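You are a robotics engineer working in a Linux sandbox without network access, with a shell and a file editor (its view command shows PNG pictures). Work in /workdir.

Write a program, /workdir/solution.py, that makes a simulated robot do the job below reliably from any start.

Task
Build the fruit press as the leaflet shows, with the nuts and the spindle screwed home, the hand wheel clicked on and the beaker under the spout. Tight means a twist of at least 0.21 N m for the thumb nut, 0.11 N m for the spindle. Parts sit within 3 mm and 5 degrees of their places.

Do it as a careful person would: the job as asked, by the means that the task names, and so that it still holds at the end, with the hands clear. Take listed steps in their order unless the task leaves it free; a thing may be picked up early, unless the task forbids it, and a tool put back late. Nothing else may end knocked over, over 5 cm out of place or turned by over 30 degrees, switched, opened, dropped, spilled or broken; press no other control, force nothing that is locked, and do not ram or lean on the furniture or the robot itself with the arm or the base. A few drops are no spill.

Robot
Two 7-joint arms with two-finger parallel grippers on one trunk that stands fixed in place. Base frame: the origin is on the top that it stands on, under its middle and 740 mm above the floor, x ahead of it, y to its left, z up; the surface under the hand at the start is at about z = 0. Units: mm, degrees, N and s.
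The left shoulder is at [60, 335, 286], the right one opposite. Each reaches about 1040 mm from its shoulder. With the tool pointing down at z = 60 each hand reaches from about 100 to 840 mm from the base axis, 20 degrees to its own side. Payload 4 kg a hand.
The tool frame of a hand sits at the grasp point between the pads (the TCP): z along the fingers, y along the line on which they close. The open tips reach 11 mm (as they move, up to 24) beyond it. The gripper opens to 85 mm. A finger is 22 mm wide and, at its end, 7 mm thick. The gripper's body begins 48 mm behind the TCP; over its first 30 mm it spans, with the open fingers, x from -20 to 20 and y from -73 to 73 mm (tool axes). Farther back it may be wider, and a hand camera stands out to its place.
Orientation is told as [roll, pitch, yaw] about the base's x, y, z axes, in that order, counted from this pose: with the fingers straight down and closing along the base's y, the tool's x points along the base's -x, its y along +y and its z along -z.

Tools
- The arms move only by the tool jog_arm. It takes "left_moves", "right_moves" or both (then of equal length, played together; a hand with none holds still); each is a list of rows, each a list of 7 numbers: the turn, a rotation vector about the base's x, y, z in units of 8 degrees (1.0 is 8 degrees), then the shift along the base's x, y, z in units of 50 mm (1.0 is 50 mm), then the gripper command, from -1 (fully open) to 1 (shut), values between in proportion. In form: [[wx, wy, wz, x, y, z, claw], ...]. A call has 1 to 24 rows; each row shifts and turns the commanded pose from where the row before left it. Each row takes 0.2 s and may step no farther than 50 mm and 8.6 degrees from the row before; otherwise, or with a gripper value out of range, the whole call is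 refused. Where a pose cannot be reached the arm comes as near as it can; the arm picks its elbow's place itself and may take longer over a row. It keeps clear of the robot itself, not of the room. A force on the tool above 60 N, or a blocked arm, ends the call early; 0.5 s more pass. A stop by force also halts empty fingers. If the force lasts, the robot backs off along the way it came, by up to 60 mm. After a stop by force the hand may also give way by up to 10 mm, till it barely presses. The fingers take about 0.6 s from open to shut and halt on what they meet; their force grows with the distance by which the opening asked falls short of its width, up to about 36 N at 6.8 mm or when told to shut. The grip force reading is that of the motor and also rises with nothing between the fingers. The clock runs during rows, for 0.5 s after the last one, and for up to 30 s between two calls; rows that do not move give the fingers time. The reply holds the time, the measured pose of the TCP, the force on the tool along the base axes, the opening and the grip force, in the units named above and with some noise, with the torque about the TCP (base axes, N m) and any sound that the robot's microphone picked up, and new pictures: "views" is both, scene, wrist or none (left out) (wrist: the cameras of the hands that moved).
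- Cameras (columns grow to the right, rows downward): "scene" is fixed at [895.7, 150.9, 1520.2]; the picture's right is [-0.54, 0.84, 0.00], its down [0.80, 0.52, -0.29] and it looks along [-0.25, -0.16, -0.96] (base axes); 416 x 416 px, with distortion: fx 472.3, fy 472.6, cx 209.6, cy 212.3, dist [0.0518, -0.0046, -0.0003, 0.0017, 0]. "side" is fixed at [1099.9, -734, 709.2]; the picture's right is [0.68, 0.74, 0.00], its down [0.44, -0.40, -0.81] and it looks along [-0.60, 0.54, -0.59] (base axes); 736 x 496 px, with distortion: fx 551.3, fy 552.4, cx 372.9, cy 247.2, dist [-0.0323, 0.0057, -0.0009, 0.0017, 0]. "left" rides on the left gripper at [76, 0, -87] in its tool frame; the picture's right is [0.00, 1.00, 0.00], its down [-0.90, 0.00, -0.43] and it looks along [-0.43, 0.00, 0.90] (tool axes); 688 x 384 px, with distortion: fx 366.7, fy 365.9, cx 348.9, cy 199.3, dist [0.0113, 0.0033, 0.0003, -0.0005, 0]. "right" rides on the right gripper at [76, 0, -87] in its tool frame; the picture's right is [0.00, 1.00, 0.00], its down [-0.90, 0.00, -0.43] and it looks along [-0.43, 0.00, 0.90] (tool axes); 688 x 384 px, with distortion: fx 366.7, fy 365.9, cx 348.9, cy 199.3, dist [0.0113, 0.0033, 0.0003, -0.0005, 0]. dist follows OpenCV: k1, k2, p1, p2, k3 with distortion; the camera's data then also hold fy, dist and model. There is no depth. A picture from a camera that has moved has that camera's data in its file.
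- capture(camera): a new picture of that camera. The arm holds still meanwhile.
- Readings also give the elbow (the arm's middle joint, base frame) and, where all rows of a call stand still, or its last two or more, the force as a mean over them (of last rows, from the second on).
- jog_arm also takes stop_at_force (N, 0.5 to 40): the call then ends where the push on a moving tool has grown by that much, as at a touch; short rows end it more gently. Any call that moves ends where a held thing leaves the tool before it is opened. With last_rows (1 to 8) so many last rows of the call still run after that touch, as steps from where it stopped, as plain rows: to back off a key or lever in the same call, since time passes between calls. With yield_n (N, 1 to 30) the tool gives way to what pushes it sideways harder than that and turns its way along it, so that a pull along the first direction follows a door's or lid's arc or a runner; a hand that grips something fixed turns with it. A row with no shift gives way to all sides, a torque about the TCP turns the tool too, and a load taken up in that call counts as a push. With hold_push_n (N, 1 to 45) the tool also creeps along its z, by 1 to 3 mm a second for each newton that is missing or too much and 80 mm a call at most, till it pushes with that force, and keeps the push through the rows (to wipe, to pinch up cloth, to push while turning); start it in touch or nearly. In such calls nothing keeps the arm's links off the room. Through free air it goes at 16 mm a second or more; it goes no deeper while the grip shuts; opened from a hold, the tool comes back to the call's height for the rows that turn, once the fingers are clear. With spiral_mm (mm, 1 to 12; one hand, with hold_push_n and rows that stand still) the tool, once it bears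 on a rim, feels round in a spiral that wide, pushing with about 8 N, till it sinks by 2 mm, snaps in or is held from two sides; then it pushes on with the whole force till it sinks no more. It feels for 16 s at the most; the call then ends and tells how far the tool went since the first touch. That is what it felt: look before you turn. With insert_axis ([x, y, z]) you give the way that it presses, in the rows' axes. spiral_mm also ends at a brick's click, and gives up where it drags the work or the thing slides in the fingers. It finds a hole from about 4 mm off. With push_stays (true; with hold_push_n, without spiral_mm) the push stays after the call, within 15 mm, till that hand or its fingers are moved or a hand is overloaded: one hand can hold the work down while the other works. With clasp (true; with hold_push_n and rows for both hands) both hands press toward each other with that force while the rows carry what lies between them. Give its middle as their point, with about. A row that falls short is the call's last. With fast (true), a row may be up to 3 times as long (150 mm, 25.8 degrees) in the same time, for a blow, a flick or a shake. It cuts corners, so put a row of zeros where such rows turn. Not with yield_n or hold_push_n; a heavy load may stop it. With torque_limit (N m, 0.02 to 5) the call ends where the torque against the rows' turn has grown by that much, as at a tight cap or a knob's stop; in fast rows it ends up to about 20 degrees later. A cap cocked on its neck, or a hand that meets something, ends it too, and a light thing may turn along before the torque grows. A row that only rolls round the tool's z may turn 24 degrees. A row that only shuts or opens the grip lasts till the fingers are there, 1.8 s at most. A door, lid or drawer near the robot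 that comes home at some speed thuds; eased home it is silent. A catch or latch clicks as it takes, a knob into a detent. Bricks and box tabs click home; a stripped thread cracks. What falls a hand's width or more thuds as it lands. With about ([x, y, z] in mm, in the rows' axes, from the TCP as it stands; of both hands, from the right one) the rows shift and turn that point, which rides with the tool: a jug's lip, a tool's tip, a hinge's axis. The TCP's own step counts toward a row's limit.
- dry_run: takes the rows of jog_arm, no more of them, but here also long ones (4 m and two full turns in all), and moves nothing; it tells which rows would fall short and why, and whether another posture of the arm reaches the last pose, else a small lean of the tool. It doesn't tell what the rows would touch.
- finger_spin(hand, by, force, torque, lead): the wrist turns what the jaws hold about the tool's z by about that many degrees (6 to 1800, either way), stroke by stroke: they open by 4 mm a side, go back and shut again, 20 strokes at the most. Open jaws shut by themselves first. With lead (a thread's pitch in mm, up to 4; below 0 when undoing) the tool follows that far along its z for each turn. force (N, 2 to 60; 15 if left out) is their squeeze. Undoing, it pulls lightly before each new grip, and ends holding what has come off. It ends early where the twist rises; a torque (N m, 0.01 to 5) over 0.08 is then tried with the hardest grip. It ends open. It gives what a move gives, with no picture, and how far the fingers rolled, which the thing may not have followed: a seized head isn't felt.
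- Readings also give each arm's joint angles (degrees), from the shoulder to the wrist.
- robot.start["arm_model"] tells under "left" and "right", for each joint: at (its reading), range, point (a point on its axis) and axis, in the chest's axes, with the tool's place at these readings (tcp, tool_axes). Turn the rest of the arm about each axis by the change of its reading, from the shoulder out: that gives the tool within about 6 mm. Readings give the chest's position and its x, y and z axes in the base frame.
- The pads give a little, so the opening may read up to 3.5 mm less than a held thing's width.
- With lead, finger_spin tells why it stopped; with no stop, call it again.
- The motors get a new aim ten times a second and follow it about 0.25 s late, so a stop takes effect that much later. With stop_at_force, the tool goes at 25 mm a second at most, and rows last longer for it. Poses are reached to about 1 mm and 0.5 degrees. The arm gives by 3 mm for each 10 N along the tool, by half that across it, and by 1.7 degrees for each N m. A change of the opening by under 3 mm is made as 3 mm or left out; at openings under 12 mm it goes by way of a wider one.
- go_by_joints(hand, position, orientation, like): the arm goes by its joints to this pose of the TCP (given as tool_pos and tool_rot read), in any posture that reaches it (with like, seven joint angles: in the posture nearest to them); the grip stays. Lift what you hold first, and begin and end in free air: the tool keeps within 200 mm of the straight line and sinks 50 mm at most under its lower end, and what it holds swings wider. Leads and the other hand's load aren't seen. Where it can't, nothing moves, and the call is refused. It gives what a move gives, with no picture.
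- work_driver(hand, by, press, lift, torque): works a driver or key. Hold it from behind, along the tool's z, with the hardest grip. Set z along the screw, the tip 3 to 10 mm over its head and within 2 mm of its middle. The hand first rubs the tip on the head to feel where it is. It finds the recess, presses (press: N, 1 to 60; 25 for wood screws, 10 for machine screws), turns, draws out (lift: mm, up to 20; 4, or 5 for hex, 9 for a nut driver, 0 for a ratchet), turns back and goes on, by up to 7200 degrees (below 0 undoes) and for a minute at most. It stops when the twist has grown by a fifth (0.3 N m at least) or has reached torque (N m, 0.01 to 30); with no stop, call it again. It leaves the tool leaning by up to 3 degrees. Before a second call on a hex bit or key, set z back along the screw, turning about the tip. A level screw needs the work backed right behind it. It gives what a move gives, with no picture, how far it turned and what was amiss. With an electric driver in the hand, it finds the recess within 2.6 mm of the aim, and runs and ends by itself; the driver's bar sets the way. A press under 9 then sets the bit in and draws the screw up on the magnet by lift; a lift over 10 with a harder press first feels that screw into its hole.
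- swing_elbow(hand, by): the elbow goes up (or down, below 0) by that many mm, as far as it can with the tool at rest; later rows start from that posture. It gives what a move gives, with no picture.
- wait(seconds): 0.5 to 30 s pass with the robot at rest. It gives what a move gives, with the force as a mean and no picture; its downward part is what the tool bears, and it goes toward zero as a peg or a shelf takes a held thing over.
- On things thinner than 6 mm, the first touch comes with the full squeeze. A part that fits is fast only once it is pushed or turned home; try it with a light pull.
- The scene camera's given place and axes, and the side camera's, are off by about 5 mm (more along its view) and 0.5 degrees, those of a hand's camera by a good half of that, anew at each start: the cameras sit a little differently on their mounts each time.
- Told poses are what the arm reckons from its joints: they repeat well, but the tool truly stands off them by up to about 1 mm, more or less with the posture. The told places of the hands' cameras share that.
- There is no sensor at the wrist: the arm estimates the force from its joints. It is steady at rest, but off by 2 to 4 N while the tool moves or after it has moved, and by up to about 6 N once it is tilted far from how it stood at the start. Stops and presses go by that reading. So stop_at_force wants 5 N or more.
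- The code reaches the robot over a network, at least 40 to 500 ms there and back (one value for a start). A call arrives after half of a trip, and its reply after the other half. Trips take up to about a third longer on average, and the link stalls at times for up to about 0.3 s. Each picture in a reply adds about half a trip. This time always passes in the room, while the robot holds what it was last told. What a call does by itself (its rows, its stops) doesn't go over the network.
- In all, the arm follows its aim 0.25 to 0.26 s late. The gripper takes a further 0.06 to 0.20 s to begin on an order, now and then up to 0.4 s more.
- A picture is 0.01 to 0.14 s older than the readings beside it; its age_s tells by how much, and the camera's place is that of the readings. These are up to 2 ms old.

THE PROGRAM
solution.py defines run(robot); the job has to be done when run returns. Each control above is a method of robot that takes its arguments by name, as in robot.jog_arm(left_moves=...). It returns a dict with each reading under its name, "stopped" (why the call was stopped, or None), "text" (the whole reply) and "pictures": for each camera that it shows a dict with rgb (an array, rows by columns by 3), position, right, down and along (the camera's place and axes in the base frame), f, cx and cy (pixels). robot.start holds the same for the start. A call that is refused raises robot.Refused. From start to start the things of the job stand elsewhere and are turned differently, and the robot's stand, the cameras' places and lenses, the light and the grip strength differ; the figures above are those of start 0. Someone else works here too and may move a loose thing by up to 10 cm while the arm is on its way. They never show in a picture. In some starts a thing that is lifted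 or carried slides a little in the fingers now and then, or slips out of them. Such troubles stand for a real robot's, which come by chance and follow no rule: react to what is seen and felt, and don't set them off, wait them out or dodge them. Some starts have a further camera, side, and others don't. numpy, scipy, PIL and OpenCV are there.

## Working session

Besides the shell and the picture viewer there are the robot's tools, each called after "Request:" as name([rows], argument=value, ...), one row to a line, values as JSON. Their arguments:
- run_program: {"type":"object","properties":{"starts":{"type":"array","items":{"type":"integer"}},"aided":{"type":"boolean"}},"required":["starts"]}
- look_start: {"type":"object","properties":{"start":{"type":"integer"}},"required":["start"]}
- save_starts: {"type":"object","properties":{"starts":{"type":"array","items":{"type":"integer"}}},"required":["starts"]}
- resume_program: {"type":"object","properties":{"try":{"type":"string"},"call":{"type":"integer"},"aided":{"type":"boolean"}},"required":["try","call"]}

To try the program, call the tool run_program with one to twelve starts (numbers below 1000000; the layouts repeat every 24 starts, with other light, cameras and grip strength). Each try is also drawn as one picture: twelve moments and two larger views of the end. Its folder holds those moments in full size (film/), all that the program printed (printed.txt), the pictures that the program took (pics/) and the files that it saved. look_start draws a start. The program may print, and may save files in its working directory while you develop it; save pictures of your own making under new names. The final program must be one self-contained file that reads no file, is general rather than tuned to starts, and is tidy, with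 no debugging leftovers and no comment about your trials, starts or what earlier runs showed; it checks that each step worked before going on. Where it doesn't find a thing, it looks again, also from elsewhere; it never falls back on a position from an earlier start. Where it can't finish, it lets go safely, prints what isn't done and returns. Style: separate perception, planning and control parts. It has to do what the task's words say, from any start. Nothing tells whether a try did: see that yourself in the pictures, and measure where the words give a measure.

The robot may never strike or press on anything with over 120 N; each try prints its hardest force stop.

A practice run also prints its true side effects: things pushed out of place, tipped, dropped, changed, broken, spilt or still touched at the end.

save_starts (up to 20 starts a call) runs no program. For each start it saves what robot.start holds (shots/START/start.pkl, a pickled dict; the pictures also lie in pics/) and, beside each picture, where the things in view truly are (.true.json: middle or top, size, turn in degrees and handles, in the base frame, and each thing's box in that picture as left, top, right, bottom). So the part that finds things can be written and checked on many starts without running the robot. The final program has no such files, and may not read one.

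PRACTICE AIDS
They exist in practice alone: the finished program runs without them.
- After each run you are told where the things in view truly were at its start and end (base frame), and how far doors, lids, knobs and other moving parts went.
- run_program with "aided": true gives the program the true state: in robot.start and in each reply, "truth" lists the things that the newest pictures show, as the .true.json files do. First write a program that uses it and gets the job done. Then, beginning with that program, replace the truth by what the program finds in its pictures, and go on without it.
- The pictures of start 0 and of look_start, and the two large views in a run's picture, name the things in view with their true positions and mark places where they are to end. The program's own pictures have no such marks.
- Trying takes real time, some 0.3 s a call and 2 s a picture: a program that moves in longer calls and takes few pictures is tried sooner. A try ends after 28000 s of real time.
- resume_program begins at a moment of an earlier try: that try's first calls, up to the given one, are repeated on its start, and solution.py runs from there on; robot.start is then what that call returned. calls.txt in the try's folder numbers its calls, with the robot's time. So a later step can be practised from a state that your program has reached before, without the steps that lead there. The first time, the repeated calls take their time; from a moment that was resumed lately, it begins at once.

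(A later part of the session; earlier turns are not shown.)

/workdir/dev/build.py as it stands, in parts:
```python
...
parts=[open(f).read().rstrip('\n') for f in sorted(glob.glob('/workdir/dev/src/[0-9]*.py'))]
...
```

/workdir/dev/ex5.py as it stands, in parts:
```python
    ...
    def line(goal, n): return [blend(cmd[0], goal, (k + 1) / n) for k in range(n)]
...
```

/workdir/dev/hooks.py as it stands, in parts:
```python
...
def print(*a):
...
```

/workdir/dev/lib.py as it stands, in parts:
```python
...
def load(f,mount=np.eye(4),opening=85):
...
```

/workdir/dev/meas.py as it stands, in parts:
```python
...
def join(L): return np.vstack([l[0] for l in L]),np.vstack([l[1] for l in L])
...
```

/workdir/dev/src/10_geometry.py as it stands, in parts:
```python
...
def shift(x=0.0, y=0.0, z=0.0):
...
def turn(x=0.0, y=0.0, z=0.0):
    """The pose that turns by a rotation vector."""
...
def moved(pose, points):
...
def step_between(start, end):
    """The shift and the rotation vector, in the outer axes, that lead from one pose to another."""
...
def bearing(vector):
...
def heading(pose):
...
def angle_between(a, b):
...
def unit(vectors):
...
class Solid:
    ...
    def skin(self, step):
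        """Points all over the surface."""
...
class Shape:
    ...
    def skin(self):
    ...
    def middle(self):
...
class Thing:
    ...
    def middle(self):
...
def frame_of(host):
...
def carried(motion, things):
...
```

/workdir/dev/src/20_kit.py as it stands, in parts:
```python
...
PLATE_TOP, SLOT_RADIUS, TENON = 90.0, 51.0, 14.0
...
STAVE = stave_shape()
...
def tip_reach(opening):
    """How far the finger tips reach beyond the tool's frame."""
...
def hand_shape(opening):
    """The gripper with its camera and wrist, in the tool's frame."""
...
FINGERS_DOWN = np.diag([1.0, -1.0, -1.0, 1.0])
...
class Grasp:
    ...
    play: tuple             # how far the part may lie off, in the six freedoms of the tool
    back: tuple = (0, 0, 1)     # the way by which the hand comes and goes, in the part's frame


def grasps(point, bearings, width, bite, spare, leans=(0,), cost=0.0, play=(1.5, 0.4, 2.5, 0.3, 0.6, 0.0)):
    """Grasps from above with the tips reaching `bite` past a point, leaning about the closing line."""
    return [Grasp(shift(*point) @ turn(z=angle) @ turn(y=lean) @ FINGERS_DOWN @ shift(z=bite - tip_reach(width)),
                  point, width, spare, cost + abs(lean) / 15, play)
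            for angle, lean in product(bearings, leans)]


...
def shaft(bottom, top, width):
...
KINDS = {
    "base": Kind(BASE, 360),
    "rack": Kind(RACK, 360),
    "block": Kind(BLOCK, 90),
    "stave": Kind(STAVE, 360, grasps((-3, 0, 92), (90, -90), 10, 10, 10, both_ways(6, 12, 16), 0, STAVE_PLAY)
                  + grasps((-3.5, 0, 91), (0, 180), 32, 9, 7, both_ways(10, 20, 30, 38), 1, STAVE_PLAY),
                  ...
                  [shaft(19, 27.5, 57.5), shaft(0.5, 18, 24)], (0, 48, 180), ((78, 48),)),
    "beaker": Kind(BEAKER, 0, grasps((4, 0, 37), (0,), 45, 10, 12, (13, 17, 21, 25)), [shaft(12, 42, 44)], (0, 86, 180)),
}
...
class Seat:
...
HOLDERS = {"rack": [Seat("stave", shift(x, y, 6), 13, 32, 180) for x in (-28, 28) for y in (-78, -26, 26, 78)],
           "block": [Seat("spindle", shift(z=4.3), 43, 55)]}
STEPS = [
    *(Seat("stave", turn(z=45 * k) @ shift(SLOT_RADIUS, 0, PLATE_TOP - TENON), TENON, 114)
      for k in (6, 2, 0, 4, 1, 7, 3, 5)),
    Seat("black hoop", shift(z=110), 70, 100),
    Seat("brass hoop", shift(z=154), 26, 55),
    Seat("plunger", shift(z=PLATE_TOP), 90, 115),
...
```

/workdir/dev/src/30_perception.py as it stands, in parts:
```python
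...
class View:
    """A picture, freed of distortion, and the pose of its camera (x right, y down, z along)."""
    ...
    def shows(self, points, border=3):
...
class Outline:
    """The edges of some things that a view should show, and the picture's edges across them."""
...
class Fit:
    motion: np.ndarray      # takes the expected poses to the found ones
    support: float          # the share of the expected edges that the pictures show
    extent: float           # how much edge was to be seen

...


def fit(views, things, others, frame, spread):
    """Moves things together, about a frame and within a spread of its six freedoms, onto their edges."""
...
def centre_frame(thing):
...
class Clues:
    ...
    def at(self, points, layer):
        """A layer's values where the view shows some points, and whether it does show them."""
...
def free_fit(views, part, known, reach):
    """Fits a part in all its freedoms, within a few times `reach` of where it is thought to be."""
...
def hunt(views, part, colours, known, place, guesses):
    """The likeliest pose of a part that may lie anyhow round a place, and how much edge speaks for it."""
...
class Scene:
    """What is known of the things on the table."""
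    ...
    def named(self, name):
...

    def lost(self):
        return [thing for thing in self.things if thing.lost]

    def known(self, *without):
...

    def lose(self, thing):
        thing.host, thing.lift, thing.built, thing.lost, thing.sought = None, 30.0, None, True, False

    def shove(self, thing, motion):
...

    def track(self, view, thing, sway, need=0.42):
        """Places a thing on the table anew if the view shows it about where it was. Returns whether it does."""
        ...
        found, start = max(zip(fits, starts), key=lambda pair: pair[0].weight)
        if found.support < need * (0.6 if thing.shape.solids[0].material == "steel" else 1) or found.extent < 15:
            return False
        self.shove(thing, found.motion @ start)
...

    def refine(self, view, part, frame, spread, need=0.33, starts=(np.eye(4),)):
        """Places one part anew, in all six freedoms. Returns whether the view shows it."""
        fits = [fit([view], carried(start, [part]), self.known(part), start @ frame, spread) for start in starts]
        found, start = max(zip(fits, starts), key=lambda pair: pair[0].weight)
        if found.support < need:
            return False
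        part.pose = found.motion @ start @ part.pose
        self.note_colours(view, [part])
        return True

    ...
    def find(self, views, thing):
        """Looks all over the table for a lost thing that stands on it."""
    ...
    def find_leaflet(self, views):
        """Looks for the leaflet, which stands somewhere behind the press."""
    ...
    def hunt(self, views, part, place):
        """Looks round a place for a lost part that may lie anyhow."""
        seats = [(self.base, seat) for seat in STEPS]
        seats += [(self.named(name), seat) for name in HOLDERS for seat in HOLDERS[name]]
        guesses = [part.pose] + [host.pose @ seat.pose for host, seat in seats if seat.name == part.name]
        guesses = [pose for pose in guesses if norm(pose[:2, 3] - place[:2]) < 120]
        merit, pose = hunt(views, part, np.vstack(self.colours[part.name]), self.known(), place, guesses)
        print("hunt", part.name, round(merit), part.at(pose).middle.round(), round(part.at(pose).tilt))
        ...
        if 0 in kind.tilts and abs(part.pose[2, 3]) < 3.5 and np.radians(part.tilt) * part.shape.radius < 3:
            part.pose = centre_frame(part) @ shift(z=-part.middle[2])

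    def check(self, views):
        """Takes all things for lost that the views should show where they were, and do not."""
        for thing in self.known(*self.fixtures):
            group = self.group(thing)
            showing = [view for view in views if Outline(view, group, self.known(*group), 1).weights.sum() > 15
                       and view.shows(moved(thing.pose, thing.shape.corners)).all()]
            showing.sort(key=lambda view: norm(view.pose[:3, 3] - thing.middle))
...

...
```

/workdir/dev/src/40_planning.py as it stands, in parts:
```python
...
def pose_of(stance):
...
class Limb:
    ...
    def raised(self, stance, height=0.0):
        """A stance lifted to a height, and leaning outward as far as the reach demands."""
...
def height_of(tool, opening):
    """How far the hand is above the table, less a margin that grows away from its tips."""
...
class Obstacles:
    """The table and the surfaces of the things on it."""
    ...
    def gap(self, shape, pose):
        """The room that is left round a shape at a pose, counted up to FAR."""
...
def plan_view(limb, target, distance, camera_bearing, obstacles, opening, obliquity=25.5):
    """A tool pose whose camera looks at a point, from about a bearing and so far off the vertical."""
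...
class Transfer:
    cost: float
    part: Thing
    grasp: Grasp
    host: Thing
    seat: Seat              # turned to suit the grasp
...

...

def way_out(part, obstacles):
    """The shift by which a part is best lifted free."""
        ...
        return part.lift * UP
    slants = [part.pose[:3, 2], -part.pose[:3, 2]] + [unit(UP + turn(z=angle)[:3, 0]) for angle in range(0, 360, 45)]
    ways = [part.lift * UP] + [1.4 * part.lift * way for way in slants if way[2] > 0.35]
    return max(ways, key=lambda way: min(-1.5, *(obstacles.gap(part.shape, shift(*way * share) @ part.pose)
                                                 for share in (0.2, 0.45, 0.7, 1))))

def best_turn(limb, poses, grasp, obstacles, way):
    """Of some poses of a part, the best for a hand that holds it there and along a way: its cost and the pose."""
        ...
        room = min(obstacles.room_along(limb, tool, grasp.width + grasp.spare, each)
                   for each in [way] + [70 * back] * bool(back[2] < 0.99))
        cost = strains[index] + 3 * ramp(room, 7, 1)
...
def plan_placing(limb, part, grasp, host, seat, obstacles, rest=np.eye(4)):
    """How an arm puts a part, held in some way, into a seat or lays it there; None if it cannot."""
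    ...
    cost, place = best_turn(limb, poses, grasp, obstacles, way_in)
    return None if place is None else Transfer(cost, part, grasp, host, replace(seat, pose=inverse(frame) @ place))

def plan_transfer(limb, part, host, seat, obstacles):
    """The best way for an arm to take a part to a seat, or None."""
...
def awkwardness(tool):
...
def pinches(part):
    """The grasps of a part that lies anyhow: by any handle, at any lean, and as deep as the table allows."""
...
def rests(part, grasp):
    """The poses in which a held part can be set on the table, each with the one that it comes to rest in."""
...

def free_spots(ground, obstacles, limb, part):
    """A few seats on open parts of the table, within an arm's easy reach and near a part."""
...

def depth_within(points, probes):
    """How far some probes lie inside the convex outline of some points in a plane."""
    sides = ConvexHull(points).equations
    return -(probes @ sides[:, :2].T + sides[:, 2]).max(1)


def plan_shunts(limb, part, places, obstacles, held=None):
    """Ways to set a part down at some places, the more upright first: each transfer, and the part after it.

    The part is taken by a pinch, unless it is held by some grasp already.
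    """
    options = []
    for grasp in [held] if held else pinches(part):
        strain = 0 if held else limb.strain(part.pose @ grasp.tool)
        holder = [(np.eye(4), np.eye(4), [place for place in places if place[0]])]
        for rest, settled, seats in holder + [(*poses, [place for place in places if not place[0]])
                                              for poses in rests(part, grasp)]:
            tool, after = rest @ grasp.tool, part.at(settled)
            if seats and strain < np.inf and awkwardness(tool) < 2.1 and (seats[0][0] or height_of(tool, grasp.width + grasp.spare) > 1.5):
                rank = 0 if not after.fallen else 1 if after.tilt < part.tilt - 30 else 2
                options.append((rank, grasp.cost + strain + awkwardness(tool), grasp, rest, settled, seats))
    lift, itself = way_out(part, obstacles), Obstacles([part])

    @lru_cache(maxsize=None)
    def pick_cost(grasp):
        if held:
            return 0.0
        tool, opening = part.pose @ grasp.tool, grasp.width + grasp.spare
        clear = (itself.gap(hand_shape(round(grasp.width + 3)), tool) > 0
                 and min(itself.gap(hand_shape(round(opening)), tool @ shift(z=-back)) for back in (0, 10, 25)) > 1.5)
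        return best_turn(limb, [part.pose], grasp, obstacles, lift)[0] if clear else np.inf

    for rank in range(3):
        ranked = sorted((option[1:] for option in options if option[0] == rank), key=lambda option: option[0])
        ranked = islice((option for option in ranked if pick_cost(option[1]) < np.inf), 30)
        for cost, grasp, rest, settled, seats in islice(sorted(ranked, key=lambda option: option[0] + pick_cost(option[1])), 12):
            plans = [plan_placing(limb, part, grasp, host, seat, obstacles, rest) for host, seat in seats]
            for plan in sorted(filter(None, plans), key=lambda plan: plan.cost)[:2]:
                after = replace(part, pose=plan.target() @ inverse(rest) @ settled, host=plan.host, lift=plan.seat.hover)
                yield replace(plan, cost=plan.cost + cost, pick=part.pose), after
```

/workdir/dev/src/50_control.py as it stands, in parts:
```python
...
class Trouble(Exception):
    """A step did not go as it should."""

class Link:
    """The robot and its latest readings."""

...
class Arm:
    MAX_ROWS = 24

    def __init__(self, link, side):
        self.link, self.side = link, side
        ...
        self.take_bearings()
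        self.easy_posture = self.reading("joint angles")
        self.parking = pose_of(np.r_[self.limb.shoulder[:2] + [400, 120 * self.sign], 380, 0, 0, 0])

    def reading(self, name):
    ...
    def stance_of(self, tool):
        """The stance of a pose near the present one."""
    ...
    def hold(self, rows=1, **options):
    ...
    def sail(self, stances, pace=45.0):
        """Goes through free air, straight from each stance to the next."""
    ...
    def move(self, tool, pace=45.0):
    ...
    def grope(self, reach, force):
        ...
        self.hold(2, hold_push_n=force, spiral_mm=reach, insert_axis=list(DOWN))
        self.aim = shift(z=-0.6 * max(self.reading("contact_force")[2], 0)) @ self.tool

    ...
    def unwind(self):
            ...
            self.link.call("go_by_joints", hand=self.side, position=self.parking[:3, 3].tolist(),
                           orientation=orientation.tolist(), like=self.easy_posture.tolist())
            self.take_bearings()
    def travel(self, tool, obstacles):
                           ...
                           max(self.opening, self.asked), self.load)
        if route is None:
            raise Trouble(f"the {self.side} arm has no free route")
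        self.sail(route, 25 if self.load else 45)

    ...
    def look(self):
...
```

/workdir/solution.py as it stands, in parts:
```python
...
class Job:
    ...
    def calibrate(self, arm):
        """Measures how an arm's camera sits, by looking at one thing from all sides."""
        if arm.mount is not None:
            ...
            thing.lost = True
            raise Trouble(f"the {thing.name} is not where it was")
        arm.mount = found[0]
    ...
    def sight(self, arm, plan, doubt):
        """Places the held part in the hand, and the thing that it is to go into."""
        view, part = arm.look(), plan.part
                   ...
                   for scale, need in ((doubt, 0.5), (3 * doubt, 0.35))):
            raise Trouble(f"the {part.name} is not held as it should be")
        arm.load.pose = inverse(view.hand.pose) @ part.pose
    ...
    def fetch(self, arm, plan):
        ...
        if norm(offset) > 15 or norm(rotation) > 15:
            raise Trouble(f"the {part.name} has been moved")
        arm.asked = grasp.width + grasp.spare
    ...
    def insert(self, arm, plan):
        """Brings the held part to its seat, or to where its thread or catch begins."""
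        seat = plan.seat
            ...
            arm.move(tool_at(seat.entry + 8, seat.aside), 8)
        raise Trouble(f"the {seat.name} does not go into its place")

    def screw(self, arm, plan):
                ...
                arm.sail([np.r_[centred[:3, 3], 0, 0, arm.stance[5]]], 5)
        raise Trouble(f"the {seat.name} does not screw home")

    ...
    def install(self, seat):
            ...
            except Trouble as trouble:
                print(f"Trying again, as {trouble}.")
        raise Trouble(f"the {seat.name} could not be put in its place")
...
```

```bash
cd /workdir/dev; python3 - <<'EOF'
import re
def sub(path, old, new, count=1):
    s = open(path).read()
    assert s.count(old) >= 1, (path, old)
    open(path, 'w').write(s.replace(old, new, count))

# ---- kit
K = 'src/20_kit.py'
sub(K, '''def grasps(point, bearings, width, bite, spare, leans=(0,), cost=0.0, play=(1.5, 0.4, 2.5, 0.3, 0.6, 0.0)):
    """Grasps from above with the tips reaching `bite` past a point, leaning about the closing line."""
    return [Grasp(shift(*point) @ turn(z=angle) @ turn(y=lean) @ FINGERS_DOWN @ shift(z=bite - tip_reach(width)),
                  point, width, spare, cost + abs(lean) / 15, play)
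''', '''def grasps(point, bearings, width, bite, spare, leans=(0,), cost=0.0, play=(1.5, 0.4, 2.5, 0.3, 0.6, 0.0), back=UP):
    """Grasps from above with the tips reaching `bite` past a point, leaning about the closing line."""
    return [Grasp(shift(*point) @ turn(z=angle) @ turn(y=lean) @ FINGERS_DOWN @ shift(z=bite - tip_reach(width)),
                  point, width, spare, cost + abs(lean) / 15, play, unit(back))
''')
sub(K, '''    back: tuple = (0, 0, 1)     # the way by which the hand comes and goes, in the part's frame
''', '''    back: np.ndarray        # the way by which the hand comes and goes, in the part's frame
''')
sub(K, '''grasps((4, 0, 37), (0,), 45, 10, 12, (13, 17, 21, 25)), [shaft(12, 42, 44)], (0, 86, 180)),''',
 '''grasps((4, 0, 37), (0,), 45, 10, 12, (13, 17, 21, 25), back=(0.7, 0, 1)),
                   [shaft(12, 42, 44)], (0, 86, 180)),''')

# ---- perception
P = 'src/30_perception.py'
sub(P, '''    def lose(self, thing):
''', '''    def parts(self, *without):
        return [thing for thing in self.known(*self.fixtures, *without) if KINDS[thing.name].grasps]

    def open_steps(self):
        done = [thing.built for thing in self.things]
        return [seat for seat in STEPS if seat not in done]

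    def holder_seats(self, part):
        return [(self.named(name), seat) for name, seats in HOLDERS.items() for seat in seats if seat.name == part.name]

    def touches_press(self, part):
        return any(thing.distance(part.skin).min() < 6 for thing in self.group(self.base) if thing is not part)

    def missing(self):
        """A lost thing that has not been looked for yet, or one without which the next step cannot be done."""
        name = self.open_steps()[0].name
        spares = [thing for thing in self.things if thing.name == name and not thing.built]
        needed = [self.base] + ([] if set(spares) & set(self.known()) else [part.host or part for part in spares])
        return next((thing for thing in self.things if thing.lost and not thing.sought),
                    next((thing for thing in needed if thing.lost), None))

    def lose(self, thing):
''')
sub(P, '''        seats = [(self.base, seat) for seat in STEPS]
        seats += [(self.named(name), seat) for name in HOLDERS for seat in HOLDERS[name]]
        guesses = [part.pose] + [host.pose @ seat.pose for host, seat in seats if seat.name == part.name]
        guesses = [pose for pose in guesses if norm(pose[:2, 3] - place[:2]) < 120]
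''', '''        steps = [seat for seat in self.open_steps() if seat.name == part.name == self.open_steps()[0].name]
        seats = [(self.base, seat) for seat in steps] + self.holder_seats(part)
        guesses = [part.pose] + [host.pose @ seat.pose for host, seat in seats]
        guesses = [pose for pose in guesses if norm(pose[:2, 3] - place[:2]) < 120]
''')
sub(P, '''            part.pose = centre_frame(part) @ shift(z=-part.middle[2])
''', '''            part.pose = centre_frame(part) @ shift(z=-part.middle[2])
        for seat in steps:
            home = self.base.pose @ seat.pose
            home = shift(z=np.clip(part.pose[2, 3] - home[2, 3], 0, seat.thread)) @ home
            if part.shape.unlike(part.pose, home) < 2.5:
                part.pose, part.host, part.lift = home, self.base, seat.hover
                part.built = None if seat.thread or seat.clicks else seat
''')

# ---- planning
L = 'src/40_planning.py'
sub(L, '''    cost: float
    part: Thing
''', '''    cost: float
    limb: Limb
    part: Thing
''')
sub(L, '''    return None if place is None else Transfer(cost, part, grasp, host, replace(seat, pose=inverse(frame) @ place))''',
 '''    return None if place is None else Transfer(cost, limb, part, grasp, host, replace(seat, pose=inverse(frame) @ place))''')
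sub(L, '''    slants = [part.pose[:3, 2], -part.pose[:3, 2]] + [unit(UP + turn(z=angle)[:3, 0]) for angle in range(0, 360, 45)]
    ways = [part.lift * UP] + [1.4 * part.lift * way for way in slants if way[2] > 0.35]
''', '''    slants = [part.pose[:3, 2], -part.pose[:3, 2]]
    slants += [unit(rise * UP + turn(z=angle)[:3, 0]) for rise in (1, 0.2) for angle in range(0, 360, 45)]
    ways = [part.lift * UP] + [1.4 * part.lift * way for way in slants if way[2] > 0.15]
''')
sub(L, '''for each in [way] + [70 * back] * bool(back[2] < 0.99))''', '''for each in [way] + [60 * back] * bool(angle_between(way, back) > 5))''')
s = open(L).read()
s = s[:s.index('def free_spots(')] + '''def depth_within(points, probes):
    """How far some probes lie inside the convex outline of some points in a plane."""
    sides = ConvexHull(points).equations
    return -(probes @ sides[:, :2].T + sides[:, 2]).max(1)


def free_spots(ground, obstacles, limbs, part):
    """A few seats on open parts of the table, within the easy reach of some arms and near a part."""
    axes = [np.arange(low, high, 20) for low, high in zip(np.min(ground, axis=0), np.max(ground, axis=0))]
    grid = np.stack(np.meshgrid(*axes), -1).reshape(-1, 2)
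    inside, room = depth_within(ground, grid), cKDTree(obstacles.points[:, :2]).query(grid)[0]
    stretch = np.max([np.abs(norm(grid - limb.shoulder[:2], axis=1) - 480) for limb in limbs], axis=0)
    merit = (np.minimum(room, 90) + 0.3 * np.minimum(inside, 100) - 0.05 * norm(grid - part.middle[:2], axis=1)
             - 0.1 * stretch)
    spots = []
    for index in np.argsort(-merit):
        if inside[index] > 15 and room[index] > 35 and all(norm(grid[index] - spot) > 80 for spot in spots):
            spots.append(grid[index])
    return [Seat(part.name, shift(*spot), 5, 35, 15) for spot in spots[:5]]


def search_places(ground, start):
    """Places from which all of the table that is in use can be searched, the nearest to a point first."""
    grid = start[:2] + 240 * np.array(list(product(range(-5, 6), repeat=2)))
    grid = grid[depth_within(ground, grid) > -130]
    return grid[np.argsort(norm(grid - start[:2], axis=1))]


def plan_shunts(limb, part, places, obstacles):
    """Ways to pinch a part and set it down at some places, the more upright first: each transfer and its outcome."""
    in_holders, on_table = ([place for place in places if bool(place[0]) == held] for held in (True, False))
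    options = []
    for grasp in pinches(part):
        strain = limb.strain(part.pose @ grasp.tool)
        endings = [(np.eye(4), np.eye(4), in_holders)]
        endings += [(rest, settled, on_table) for rest, settled in rests(part, grasp)
                    if height_of(rest @ grasp.tool, grasp.width + grasp.spare) > 1.5]
        for rest, settled, seats in endings:
            after, leaning = part.at(settled), awkwardness(rest @ grasp.tool)
            if seats and strain < np.inf and leaning < 2.1:
                rank = 0 if not after.fallen else 1 if after.tilt < part.tilt - 30 else 2
                options.append((rank, grasp.cost + strain + leaning, grasp, rest, settled, seats))
    options.sort(key=lambda option: option[:2])
    lift, itself = way_out(part, obstacles), Obstacles([part])

    @lru_cache(maxsize=None)
    def pick_cost(grasp):
        tool, opening = part.pose @ grasp.tool, grasp.width + grasp.spare
        clear = (itself.gap(hand_shape(round(grasp.width + 3)), tool) > 0
                 and min(itself.gap(hand_shape(round(opening)), tool @ shift(z=-back)) for back in (0, 10, 25)) > 1.5)
        return best_turn(limb, [part.pose], grasp, obstacles, lift)[0] if clear else np.inf

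    for rank in range(3):
        usable = islice((option[1:] for option in options if option[0] == rank and pick_cost(option[2]) < np.inf), 30)
        for cost, grasp, rest, settled, seats in sorted(usable, key=lambda option: option[0] + pick_cost(option[1]))[:12]:
            plans = [plan_placing(limb, part, grasp, host, seat, obstacles, rest) for host, seat in seats]
            for plan in sorted(filter(None, plans), key=lambda plan: plan.cost)[:2]:
                after = replace(part, pose=plan.target() @ inverse(rest) @ settled, host=plan.host, lift=plan.seat.hover)
                yield replace(plan, cost=plan.cost + cost + after.tilt / 10, pick=part.pose), after


class Strategy:
    """Decides which part is moved next, by which arm and to where."""

    def __init__(self, scene, limbs):
        self.scene = scene
        self.limbs = sorted(limbs, key=lambda limb: norm(limb.shoulder - scene.base.middle))
        self.builder = self.limbs[0]

    def best(self, plans):
        return min(filter(None, plans), key=lambda plan: plan.cost + 2 * (plan.limb is not self.builder), default=None)

    def places(self, limb, part):
        """Where a part can wait, each as a host (None for the table) and a seat."""
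        scene = self.scene
        seats = [(host, seat) for host, seat in scene.holder_seats(part)
                 if not host.lost and Obstacles(scene.known(part, host)).gap(part.shape, host.pose @ seat.pose) > 12]
        spots = free_spots(scene.ground, Obstacles(scene.known(part)), [limb, self.builder], part)
        return seats + [(None, spot) for spot in spots]

    def building(self, part, *absent):
        """The transfer of a part to its place in the press."""
        seat = next(seat for seat in self.scene.open_steps() if seat.name == part.name)
        obstacles = Obstacles(self.scene.known(part, *absent))
        limbs = [self.builder] if part.name == "stave" else self.limbs
        return self.best(plan_transfer(limb, part, self.scene.base, seat, obstacles) for limb in limbs)

    def shunting(self, part, away_from=None):
        """A transfer that takes a part out of the way, stands it up or brings it within reach."""
        obstacles, plans = Obstacles(self.scene.known(part)), []
        urgent = part.fallen or away_from is not None or self.scene.touches_press(part)
        for limb in self.limbs:
            places = [(host, seat) for host, seat in self.places(limb, part)
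                      if away_from is None or norm((frame_of(host) @ seat.pose)[:2, 3] - away_from[:2]) > 100]
            plans += islice((plan for plan, after in islice(plan_shunts(limb, part, places, obstacles), 8)
                             if urgent or not after.fallen and self.building(after, part)), 1)
        return self.best(plans)

    def unblocking(self, part):
        """A transfer that takes away one of a part's neighbours; a stave may come out of its slot for that."""
        step = self.scene.open_steps()[0]
        gaps = {thing: thing.distance(part.skin).min() for thing in self.scene.parts(part)
                if not thing.built or thing.name == step.name == "stave"}
        plans = (self.shunting(thing, part.middle) for thing in sorted(gaps, key=gaps.get)[:3] if gaps[thing] < 50)
        return next(filter(None, plans), None)

    def next_transfer(self):
        """What lies astray on the press goes first; then the part for the next step, as directly as it can."""
        step = self.scene.open_steps()[0]
        loose = sorted((part for part in self.scene.parts() if not part.built),
                       key=lambda part: (not part.fallen, -norm(part.middle - self.builder.shoulder)))
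        wanted = [part for part in loose if part.name == step.name]
        upright = [part for part in wanted if not part.fallen]
        choices = [(way, part) for part in filter(self.scene.touches_press, loose)
                   for way in [self.building] * (part in upright) + [self.shunting, self.unblocking]]
        choices += [(self.building, part) for part in upright]
        choices += product((self.shunting, self.building, self.unblocking), wanted)
        return next(filter(None, (way(part) for way, part in dict.fromkeys(choices))), None)

    def putting_down(self, plan):
        """The transfer that gets rid of a held part after another one has failed."""
        limb, part, places, rest = plan.limb, plan.part, self.places(plan.limb, plan.part), np.eye(4)
        if plan.host is not self.scene.base:
            picked = part.at(plan.pick)
            places = [place for place in places if not place[0]]
            rest = shift(*-picked.middle[:2], -picked.skin[:, 2].min()) @ plan.pick
        obstacles = Obstacles(self.scene.known(part))
        plans = (plan_placing(limb, part, plan.grasp, host, seat, obstacles, rest) for host, seat in places)
        return next((replace(placing, pick=plan.pick) for placing in plans if placing), None)
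'''
open(L, 'w').write(s)

# ---- control
C = 'src/50_control.py'
sub(C, '''class Link:
''', '''class Failure(Exception):
    """The job cannot be finished."""


class Link:
''')
sub(C, '''    MAX_ROWS = 24
''', '''    MAX_ROWS = 24
    EASY_POSTURE = [0, 15, 0, 90, 0, 75, 0]
''')
sub(C, '''        self.easy_posture = self.reading("joint angles")
''', '')
sub(C, 'like=self.easy_posture.tolist())', 'like=self.EASY_POSTURE)')
sub(C, '''        if route is None:
            raise''', '''        if route is None:
            self.limb.shunned.append(tool)
            raise''')
EOF
cat > src/60_job.py <<'EOF'
# ======================================================================================
# The job: looking, handling, and the leaflet's steps in their order.
# ======================================================================================

class Lookout:
    """Takes the cameras to where they are needed. One arm at a time is out over the table."""

    def __init__(self, link, arms, scene):
        self.link, self.arms, self.scene = link, arms, scene
        self.active = None

    def obstacles(self):
        return Obstacles(self.scene.known())

    def arms_for(self, point):
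        """Both arms, first the one that is better placed to look at a point."""
        return sorted(self.arms, key=lambda arm: norm(arm.limb.shoulder[:2] - point[:2]) + 200 * (arm.mount is None))

    def use(self, arm):
        if self.active not in (None, arm):
            self.active.travel(self.active.parking, self.obstacles())
        self.active = arm

    def view_from(self, arms, target, distance, camera_bearing, obliquity):
        """A picture of a point, taken by the first of some arms that can, in a list; none if none can."""
        for arm in arms:
            tool = plan_view(arm.limb, np.array(target), distance, camera_bearing, self.obstacles(), 85, obliquity)
            if tool is not None:
                self.use(arm)
                arm.travel(tool, self.obstacles())
                arm.asked = 85
                return [arm.look()]
        return []

    def begin(self):
        """Takes both hands out of the way, and finds the press and the leaflet."""
        views = [View(picture) for camera, picture in self.link.readings["pictures"].items() if camera in ("scene", "side")]
        for arm in self.arms:
            arm.sail([arm.limb.raised(arm.stance, 400)])
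            arm.travel(arm.parking, self.obstacles())
        views.append(self.link.view("scene"))
        self.scene.find(views[-1:], self.scene.base)
        for place in ([550, y, 0] for y in (0, 300, -300, 600, -600)):
            if self.scene.base.lost:
                self.scene.find(self.view_from(self.arms_for(place), place, 560, 0, 0), self.scene.base)
        if self.scene.base.lost:
            raise Failure("the base of the press is not to be found")
        self.scene.find_leaflet(views)

    def calibrate(self, arm):
        """Measures how an arm's camera sits, by looking at one thing from all sides."""
        if arm.mount is not None:
            return
        scene, base = self.scene, self.scene.base
        hoops = [hoop for hoop in scene.known() if "hoop" in hoop.name and not (hoop.host or hoop.fallen)]
        thing = min([base] + hoops, key=lambda thing: abs(norm((thing.middle - arm.limb.shoulder)[:2]) - 450)
                    - 80 * (thing is base))
        target = moved(thing.pose, [0, 0, min(thing.shape.middle[2], PLATE_TOP)])
        distance, outward = 330 if thing is base else 230, bearing(target - arm.limb.shoulder)
        views = [view for side, scale, obliquity in ((0, 1.5, 0), (45, 1, 25), (135, 1, 25), (-135, 1, 25), (-45, 1, 25))
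                 for view in self.view_from([arm], target, distance * scale, outward + side, obliquity)]
        found = calibrate(views, thing, scene.known(thing))
        if found is None:
            scene.lose(thing)
            raise Trouble(f"the {thing.name} is not where it was")
        arm.mount = found[0]
        scene.shove(thing, found[1] @ inverse(thing.pose))

    def survey(self):
        """Looks over the table round the press, from more and more places, for the things that stand on it."""
        scene, views = self.scene, []
        for x, y, side in ((50, -280, 0), (50, 280, 0), (150, 0, 0), (-60, 380, 90), (-60, -380, -90), (-120, 0, 0)):
            target = moved(scene.base.pose, [x, y, 0])
            views += self.view_from(self.arms_for(target), target, 560, heading(scene.base.pose) + side, 0)
            if len(views) >= 2:
                scene.check(views)
                for thing in scene.lost_standing():
                    scene.find(views, thing)
                if not scene.lost_standing():
                    return

    def tour(self, place):
        """Pictures of a place from four sides."""
        arm, points = self.arms_for(place)[0], self.obstacles().points
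        self.calibrate(arm)
        tallest = points[norm(points[:, :2] - place[:2], axis=1) < 70, 2].max(initial=50)
        target = np.r_[place[:2], 0.6 * tallest]
        return [view for side in (-140, -60, 60, 140)
                for view in self.view_from([arm], target, 400, bearing(target - arm.limb.shoulder) + side, 30)]

    def seek(self, thing, place):
        """Looks round a place for a lost thing, and for whatever it may have knocked over."""
        scene, views = self.scene, self.tour(place)
        if len(views) < 2:
            return
        scene.hunt(views, thing, place)
        if not thing.lost and norm(thing.middle[:2] - place[:2]) > 90:
            scene.lose(thing)
            place = thing.middle
            views = self.tour(place)
            scene.hunt(views, thing, place)
        for other in scene.check(views, thing) + scene.check_staves(views, thing):
            scene.hunt(views, other, other.middle)

    def search(self, thing):
        """Looks for a lost thing where it was; if that has been done in vain, all over the table."""
        if thing.sought:
            self.survey()
            for place in search_places(self.scene.ground, thing.middle):
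                if thing.lost:
                    self.seek(thing, place)
            if thing.lost:
                raise Failure(f"the {thing.name} is not to be found")
        elif self.scene.colours[thing.name]:
            self.seek(thing, thing.middle)
        else:
            self.survey()
        thing.sought = True


class Handling:
    """Carries out one transfer with one arm, checking each stage."""

    def __init__(self, arm, scene, plan):
        self.arm, self.scene, self.plan = arm, scene, plan
        self.part, self.grasp, self.seat = plan.part, plan.grasp, plan.seat
        self.kind = KINDS[self.part.name]
        self.under_way = False      # from when the part is taken until it has been looked at in its seat

    @property
    def holds(self):
        return bool(self.arm.load) and self.arm.opening > max(self.grasp.width - 4, 0.8)

    def backed_off(self, pose, distance):
        """The tool's pose at some distance from its grasp on the part at a pose."""
        stance = self.arm.limb.stance(pose @ shift(*distance * self.grasp.back) @ self.grasp.tool)
        return pose_of(self.arm.limb.raised(stance))

    def lose(self, thing):
        self.scene.lose(thing)
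        raise Trouble(f"the {thing.name} is not where it should be")

    def spot(self, sway):
        """Places the part anew before it is taken."""
        view, part, scene = self.arm.look(), self.part, self.scene
        if not scene.track(view, part.host or part, sway):
            self.lose(part.host or part)
        spread = 0.7, sway, 0.3, 0.3, 0.3, bool(self.kind.period)
        if part.host and not scene.refine(view, part, centre_frame(part), spread, 0.3):
            self.lose(part)

    def approach(self):
        """Brings the open fingers to both sides of the part. Returns the pose from which they went in."""
        arm, part, grasp = self.arm, self.part, self.grasp
        part.pose = self.plan.pick
        arm.asked = min(grasp.width + grasp.spare + 20, 85)
        arm.travel(self.backed_off(part.pose, self.kind.look), Obstacles(self.scene.known()))
        self.spot(5)
        offset, rotation = step_between(self.plan.pick, part.pose)
        if norm(offset) > 15 or norm(rotation) > 15:
            raise Trouble(f"the {part.name} has been moved")
        arm.asked = grasp.width + grasp.spare
        distance = min(((part.shape.corners - grasp.point) @ grasp.back).max() + 20, 50)
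        arm.move(self.backed_off(part.pose, distance))
        self.spot(2)
        outside, goal = self.backed_off(part.pose, distance), part.pose @ grasp.tool
        arm.settle(outside, 1.2)
        if arm.feel(goal, 9, 5) and norm((arm.tool - goal)[:3, 3]) > 3.5:
            self.back_out(outside)
        return outside

    def back_out(self, outside):
        self.arm.limb.shunned.append(self.part.pose @ self.grasp.tool)
        self.arm.move(outside, 10)
        self.scene.lose(self.part)
        raise Trouble(f"the fingers did not get hold of the {self.part.name}")

    def fetch(self):
        """Takes the part and lifts it free."""
        arm, part, grasp = self.arm, self.part, self.grasp
        outside, way = self.approach(), way_out(part, Obstacles(self.scene.known(part)))
        if part.host is self.scene.base and self.seat.thread:
            self.unscrew()
        arm.grip(0)
        print("grip", part.name, arm.opening)
        if abs(arm.opening - grasp.width) > 3.5:
            arm.grip(grasp.width + grasp.spare)
            self.back_out(outside)
        arm.load = part.at(inverse(arm.tool) @ part.pose)
        arm.load.pose[1, 3] = inverse(grasp.tool)[1, 3]
        part.host, part.built, self.under_way = None, None, True
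        arm.move(shift(*way) @ arm.aim, 8)

    def unscrew(self):
        """Takes the part off the thread on which it has been left."""
        height = self.arm.tool[2, 3]
        for _ in range(3):
            self.arm.spin(-1800, self.seat.pitch)
            if self.arm.opening < self.grasp.width + 3:
                break
        self.part.pose = shift(z=self.arm.tool[2, 3] - height) @ self.part.pose

    def sight(self, doubt):
        """Places the held part in the hand, and the thing that it is to go into."""
        arm, part, host = self.arm, self.part, self.plan.host
        view = arm.look()
        part.pose = view.hand.pose @ arm.load.pose
        frame = view.hand.pose.copy()
        frame[:3, 3] = moved(part.pose, self.grasp.point)
        seen = any(self.scene.refine(view, part, frame, np.multiply(self.grasp.play, [scale, 1] * 2 + [scale, 1]), need)
                   for scale, need in ((doubt, 0.5), (3 * doubt, 0.35)))
        arm.load.pose = inverse(view.hand.pose) @ part.pose
        if not seen and host is self.scene.base:
            raise Trouble(f"the {part.name} is not held as it should be")
        if host and not self.scene.track(view, host, 1.5) and host is self.scene.base:
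            self.lose(host)

    def insert(self):
        """Brings the held part to its seat, or to where its thread or catch begins."""
        arm, plan, seat = self.arm, self.plan, self.seat
        stop = seat.thread + 3 * seat.clicks
        allowed = min(3.5, (seat.entry - stop) * 0.6) if seat.entry else 3.5

        def tool_at(height, aside=0.0):
            return plan.target(height, aside) @ inverse(arm.load.pose)

        def short():
            return (arm.tool @ arm.load.pose)[2, 3] - plan.target(stop)[2, 3]

        for attempt in range(4):
            arm.travel(tool_at(seat.hover, seat.aside), Obstacles(self.scene.known(self.part)))
            self.sight(1 + min(attempt, 1))
            arm.sail([arm.stance_of(tool_at(height, seat.aside)) for height in (seat.hover - 4, seat.entry + 5)], 25)
            if not plan.host:
                arm.feel(tool_at(-20), 7, 2.5)
                return
            if seat.aside and arm.feel(tool_at(5), 8, 4):
                arm.move(tool_at(seat.hover, seat.aside + 6), 8)
                continue
            arm.settle(tool_at(seat.entry + 5))
            touched = seat.entry > stop + 25 and arm.feel(tool_at(stop + 6), 9, 5)
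            touched = arm.feel(tool_at(stop - 3), 7, 2) or touched
            print("touched", touched, round(short(), 1))
            if short() > 1.5:
                arm.feel(tool_at(stop - 9), 13, 2.5)
                print("pushed", round(short(), 1))
            if short() > allowed and attempt and seat.entry:
                arm.grope(3, 12)
                print("groped", round(short(), 1))
            if short() <= allowed:
                return
            arm.rise(max(seat.entry + 8 - stop - short(), 8), 8)
            arm.move(tool_at(seat.entry + 8, seat.aside), 8)
        raise Trouble(f"the {seat.name} does not go into its place")

    def screw(self):
        """Screws the held part home, and then tight."""
        arm, seat = self.arm, self.seat
        needed = seat.thread / seat.pitch * 360
        arm.load, self.part.pose = None, self.plan.target(seat.thread)
        turned, jams = 0.0, 0
        while turned < needed + 1500 and jams < 3:
            rolled, risen = arm.spin(1800 if turned else 480, seat.pitch, 0.3)
            turned += max(rolled, 1)
            if risen and turned > needed - 600:
                arm.spin(40, seat.pitch, seat.torque)
                return
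            jams += risen
            if turned < 600:
                centred = self.plan.target(seat.thread - turned / 360 * seat.pitch) @ self.grasp.tool
                arm.sail([np.r_[centred[:3, 3], 0, 0, arm.stance[5]]], 5)
        raise Trouble(f"the {seat.name} does not screw home")

    def click(self):
        """Presses the held part on until its catch is heard to take, or it withstands a light pull."""
        arm = self.arm
        arm.link.heard = ""
        for force in (30, 38):
            arm.feel(shift(z=-0.8 * force) @ arm.tool, force, 3)
            arm.aim = shift(z=-0.6 * max(arm.reading("contact_force")[2], 0)) @ arm.tool
            arm.move(arm.tool, 5)
            if "snap" in arm.link.heard or "click" in arm.link.heard:
                return
        if not arm.feel(shift(z=14) @ arm.aim, 9, 1):
            raise Trouble(f"the {self.seat.name} does not click on")

    def release(self):
        """Opens the fingers and draws them back."""
        arm = self.arm
        arm.load = None
        arm.grip(self.grasp.width + self.grasp.spare)
        arm.move(self.backed_off(arm.aim @ inverse(self.grasp.tool), max(self.seat.entry, 35)), 15)

    def confirm(self):
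        """Looks whether the part sits in its seat. One that has been laid down has to be looked for anew."""
        part, seat, scene = self.part, self.seat, self.scene
        home = self.plan.target()
        part.pose, part.host, part.lift, self.under_way = home, self.plan.host, seat.hover, False
        if part.fallen:
            scene.lose(part)
            return
        self.arm.move(self.backed_off(home, max(self.kind.look, seat.entry)))
        spread = 2, 2, 2, 1.5, 1.5, 1.5 * bool(self.kind.period)
        seen = scene.refine(self.arm.look(), part, centre_frame(part), spread, 0.45)
        offset, rotation = step_between(*(pose @ shift(*part.shape.middle) for pose in (home, part.pose)))
        print("seated", part.name, seen, offset.round(1), rotation.round(1))
        if not (seen or seat.thread or seat.clicks) or norm(offset * [1, 1, 0.6]) > 4 or norm(rotation) > 4.5:
            self.lose(part)
        part.pose = home
        if part.host is scene.base:
            part.built = scene.open_steps()[0]

    def deliver(self):
        self.under_way = True
        self.insert()
        if self.seat.thread:
            self.screw()
        if self.seat.clicks:
            self.click()
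        self.release()
        self.confirm()

    def abandon(self):
        """Lets go of a part that is no longer in hand, or lowers one that is until it rests."""
        arm, held = self.arm, self.holds
        if held:
            arm.feel(shift(z=-arm.aim[2, 3]) @ arm.aim, 7, 5)
        if arm.load:
            self.part.pose = arm.tool @ arm.load.pose
        self.scene.lose(self.part)
        self.under_way = False
        self.release()


class Job:
    ACTIONS = 24    # that one step of the leaflet may take

    def __init__(self, robot):
        link = Link(robot)
        self.scene = Scene()
        self.arms = {arm.limb: arm for arm in (Arm(link, "left"), Arm(link, "right"))}
        self.lookout = Lookout(link, list(self.arms.values()), self.scene)
        self.handling = None

    def transfer(self):
        plan = Strategy(self.scene, self.arms).next_transfer()
        if plan is None:
            name = self.scene.open_steps()[0].name
            for part in [part for part in self.scene.parts() if part.name == name and not part.built][:1]:
                self.scene.lose(part.host or part)
            raise Trouble(f"no arm can take the {name} to its place")
        arm = self.arms[plan.limb]
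        self.lookout.calibrate(arm)
        self.lookout.use(arm)
        print("PLAN", plan.part.name, arm.side, round(plan.cost, 2), plan.grasp.width, round(plan.grasp.cost, 2), plan.host and plan.host.name)
        self.handling = Handling(arm, self.scene, plan)
        self.handling.fetch()
        self.handling.deliver()

    def empty_hand(self):
        """After a trouble: puts down the part if it is still held, and takes it for lost if it is not."""
        handling = self.handling
        handling.arm.hold(3)
        plan = handling.holds and Strategy(self.scene, self.arms).putting_down(handling.plan)
        if plan:
            self.handling = Handling(handling.arm, self.scene, plan)
            self.handling.deliver()
        else:
            handling.abandon()

    def advance(self):
        """Does the one thing that is most pressing."""
        if self.handling and self.handling.under_way:
            self.empty_hand()
        elif self.scene.missing():
            self.lookout.search(self.scene.missing())
        else:
            self.transfer()

    def build(self):
        self.lookout.begin()
        actions = Counter()
        while self.scene.open_steps():
            step = self.scene.open_steps()[0]
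            actions[step] += 1
            if actions[step] > self.ACTIONS:
                raise Failure(f"the {step.name} could not be put in its place")
            try:
                self.advance()
            except Trouble as trouble:
                print(f"Trying again, as {trouble}.")

    def leave(self):
        """Ends with both hands empty and clear of everything."""
        for _ in range(3):
            try:
                if self.handling and self.handling.under_way:
                    self.handling.abandon()
                self.lookout.use(None)
                return
            except Trouble as trouble:
                print(f"Trying again, as {trouble}.")

    def run(self):
        try:
            self.build()
        except (Failure, Trouble) as reason:
            print(f"Giving up, as {reason}.")
        self.leave()
        undone = [seat.name for seat in self.scene.open_steps()]
        print("Not fitted: " + ", ".join(undone) + "." if undone else "The press is built.")


def run(robot):
    Job(robot).run()
EOF
python3 - <<'EOF'
def sub(path, old, new, count=1):
    s = open(path).read()
    assert s.count(old) >= 1, (path, old)
    open(path, 'w').write(s.replace(old, new, count))
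P = '/workdir/dev/src/30_perception.py'
sub(P, '''    def lost(self):
        return [thing for thing in self.things if thing.lost]
''', '''    def lost_standing(self):
        """The lost things that can stand on the table by themselves."""
        return [thing for thing in self.things if thing.lost and thing.name in self.ON_TABLE]
''')
sub(P, '''    def track(self, view, thing, sway, need=0.42):''', '''    def track(self, view, thing, sway):''')
sub(P, '''        if found.support < need * (0.6 if thing.shape.solids[0].material == "steel" else 1) or found.extent < 15:
''', '''        if found.support < {"steel": 0.25, "enamel": 0.33}.get(thing.shape.solids[0].material, 0.42) or found.extent < 15:
''')
sub(P, '''    def refine(self, view, part, frame, spread, need=0.33, starts=(np.eye(4),)):
        """Places one part anew, in all six freedoms. Returns whether the view shows it."""
        fits = [fit([view], carried(start, [part]), self.known(part), start @ frame, spread) for start in starts]
        found, start = max(zip(fits, starts), key=lambda pair: pair[0].weight)
        if found.support < need:
            return False
        part.pose = found.motion @ start @ part.pose
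''', '''    def refine(self, view, part, frame, spread, need):
        """Places one part anew, in all six freedoms. Returns whether the view shows it."""
        found = fit([view], [part], self.known(part), frame, spread)
        if found.support < need:
            return False
        part.pose = found.motion @ part.pose
''')
sub(P, '''        """Looks round a place for a lost part that may lie anyhow."""
''', '''        """Looks round a place for a lost thing; a part that has been seen before may lie anyhow."""
        if not self.colours[part.name]:
            self.find(views, part)
            return
''')
s = open(P).read()
s = s[:s.index('    def check(self, views):')] + '''    def check(self, views, *but):
        """Takes all things for lost that the views should show where they were, and do not. Returns them."""
        gone = []
        for thing in self.known(*self.fixtures, *but):
            group = self.group(thing)
            showing = [view for view in views if Outline(view, group, self.known(*group), 1).weights.sum() > 15
                       and view.shows(moved(thing.pose, thing.shape.corners)).all()]
            showing.sort(key=lambda view: norm(view.pose[:3, 3] - thing.middle))
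            if showing and not thing.host and not any(self.track(view, thing, 4) for view in showing):
                self.lose(thing)
                gone.append(thing)
        return gone

    def check_staves(self, views, *but):
        """Takes the staves for lost that no longer stand in their slots, unless a hoop holds them. Returns them."""
        gone = []
        for stave in self.known(*but):
            if stave.name == "stave" and stave.host and not self.named("black hoop").built:
                found = free_fit(views, stave, self.known(stave), 1)
                if found.extent > 80 and (found.support < 0.42 or STAVE.unlike(found.motion @ stave.pose, stave.pose) > 5):
                    self.lose(stave)
                    gone.append(stave)
        return gone
'''
open(P, 'w').write(s)
EOF
python3 build.py final && echo ok
```

```text
ok
```

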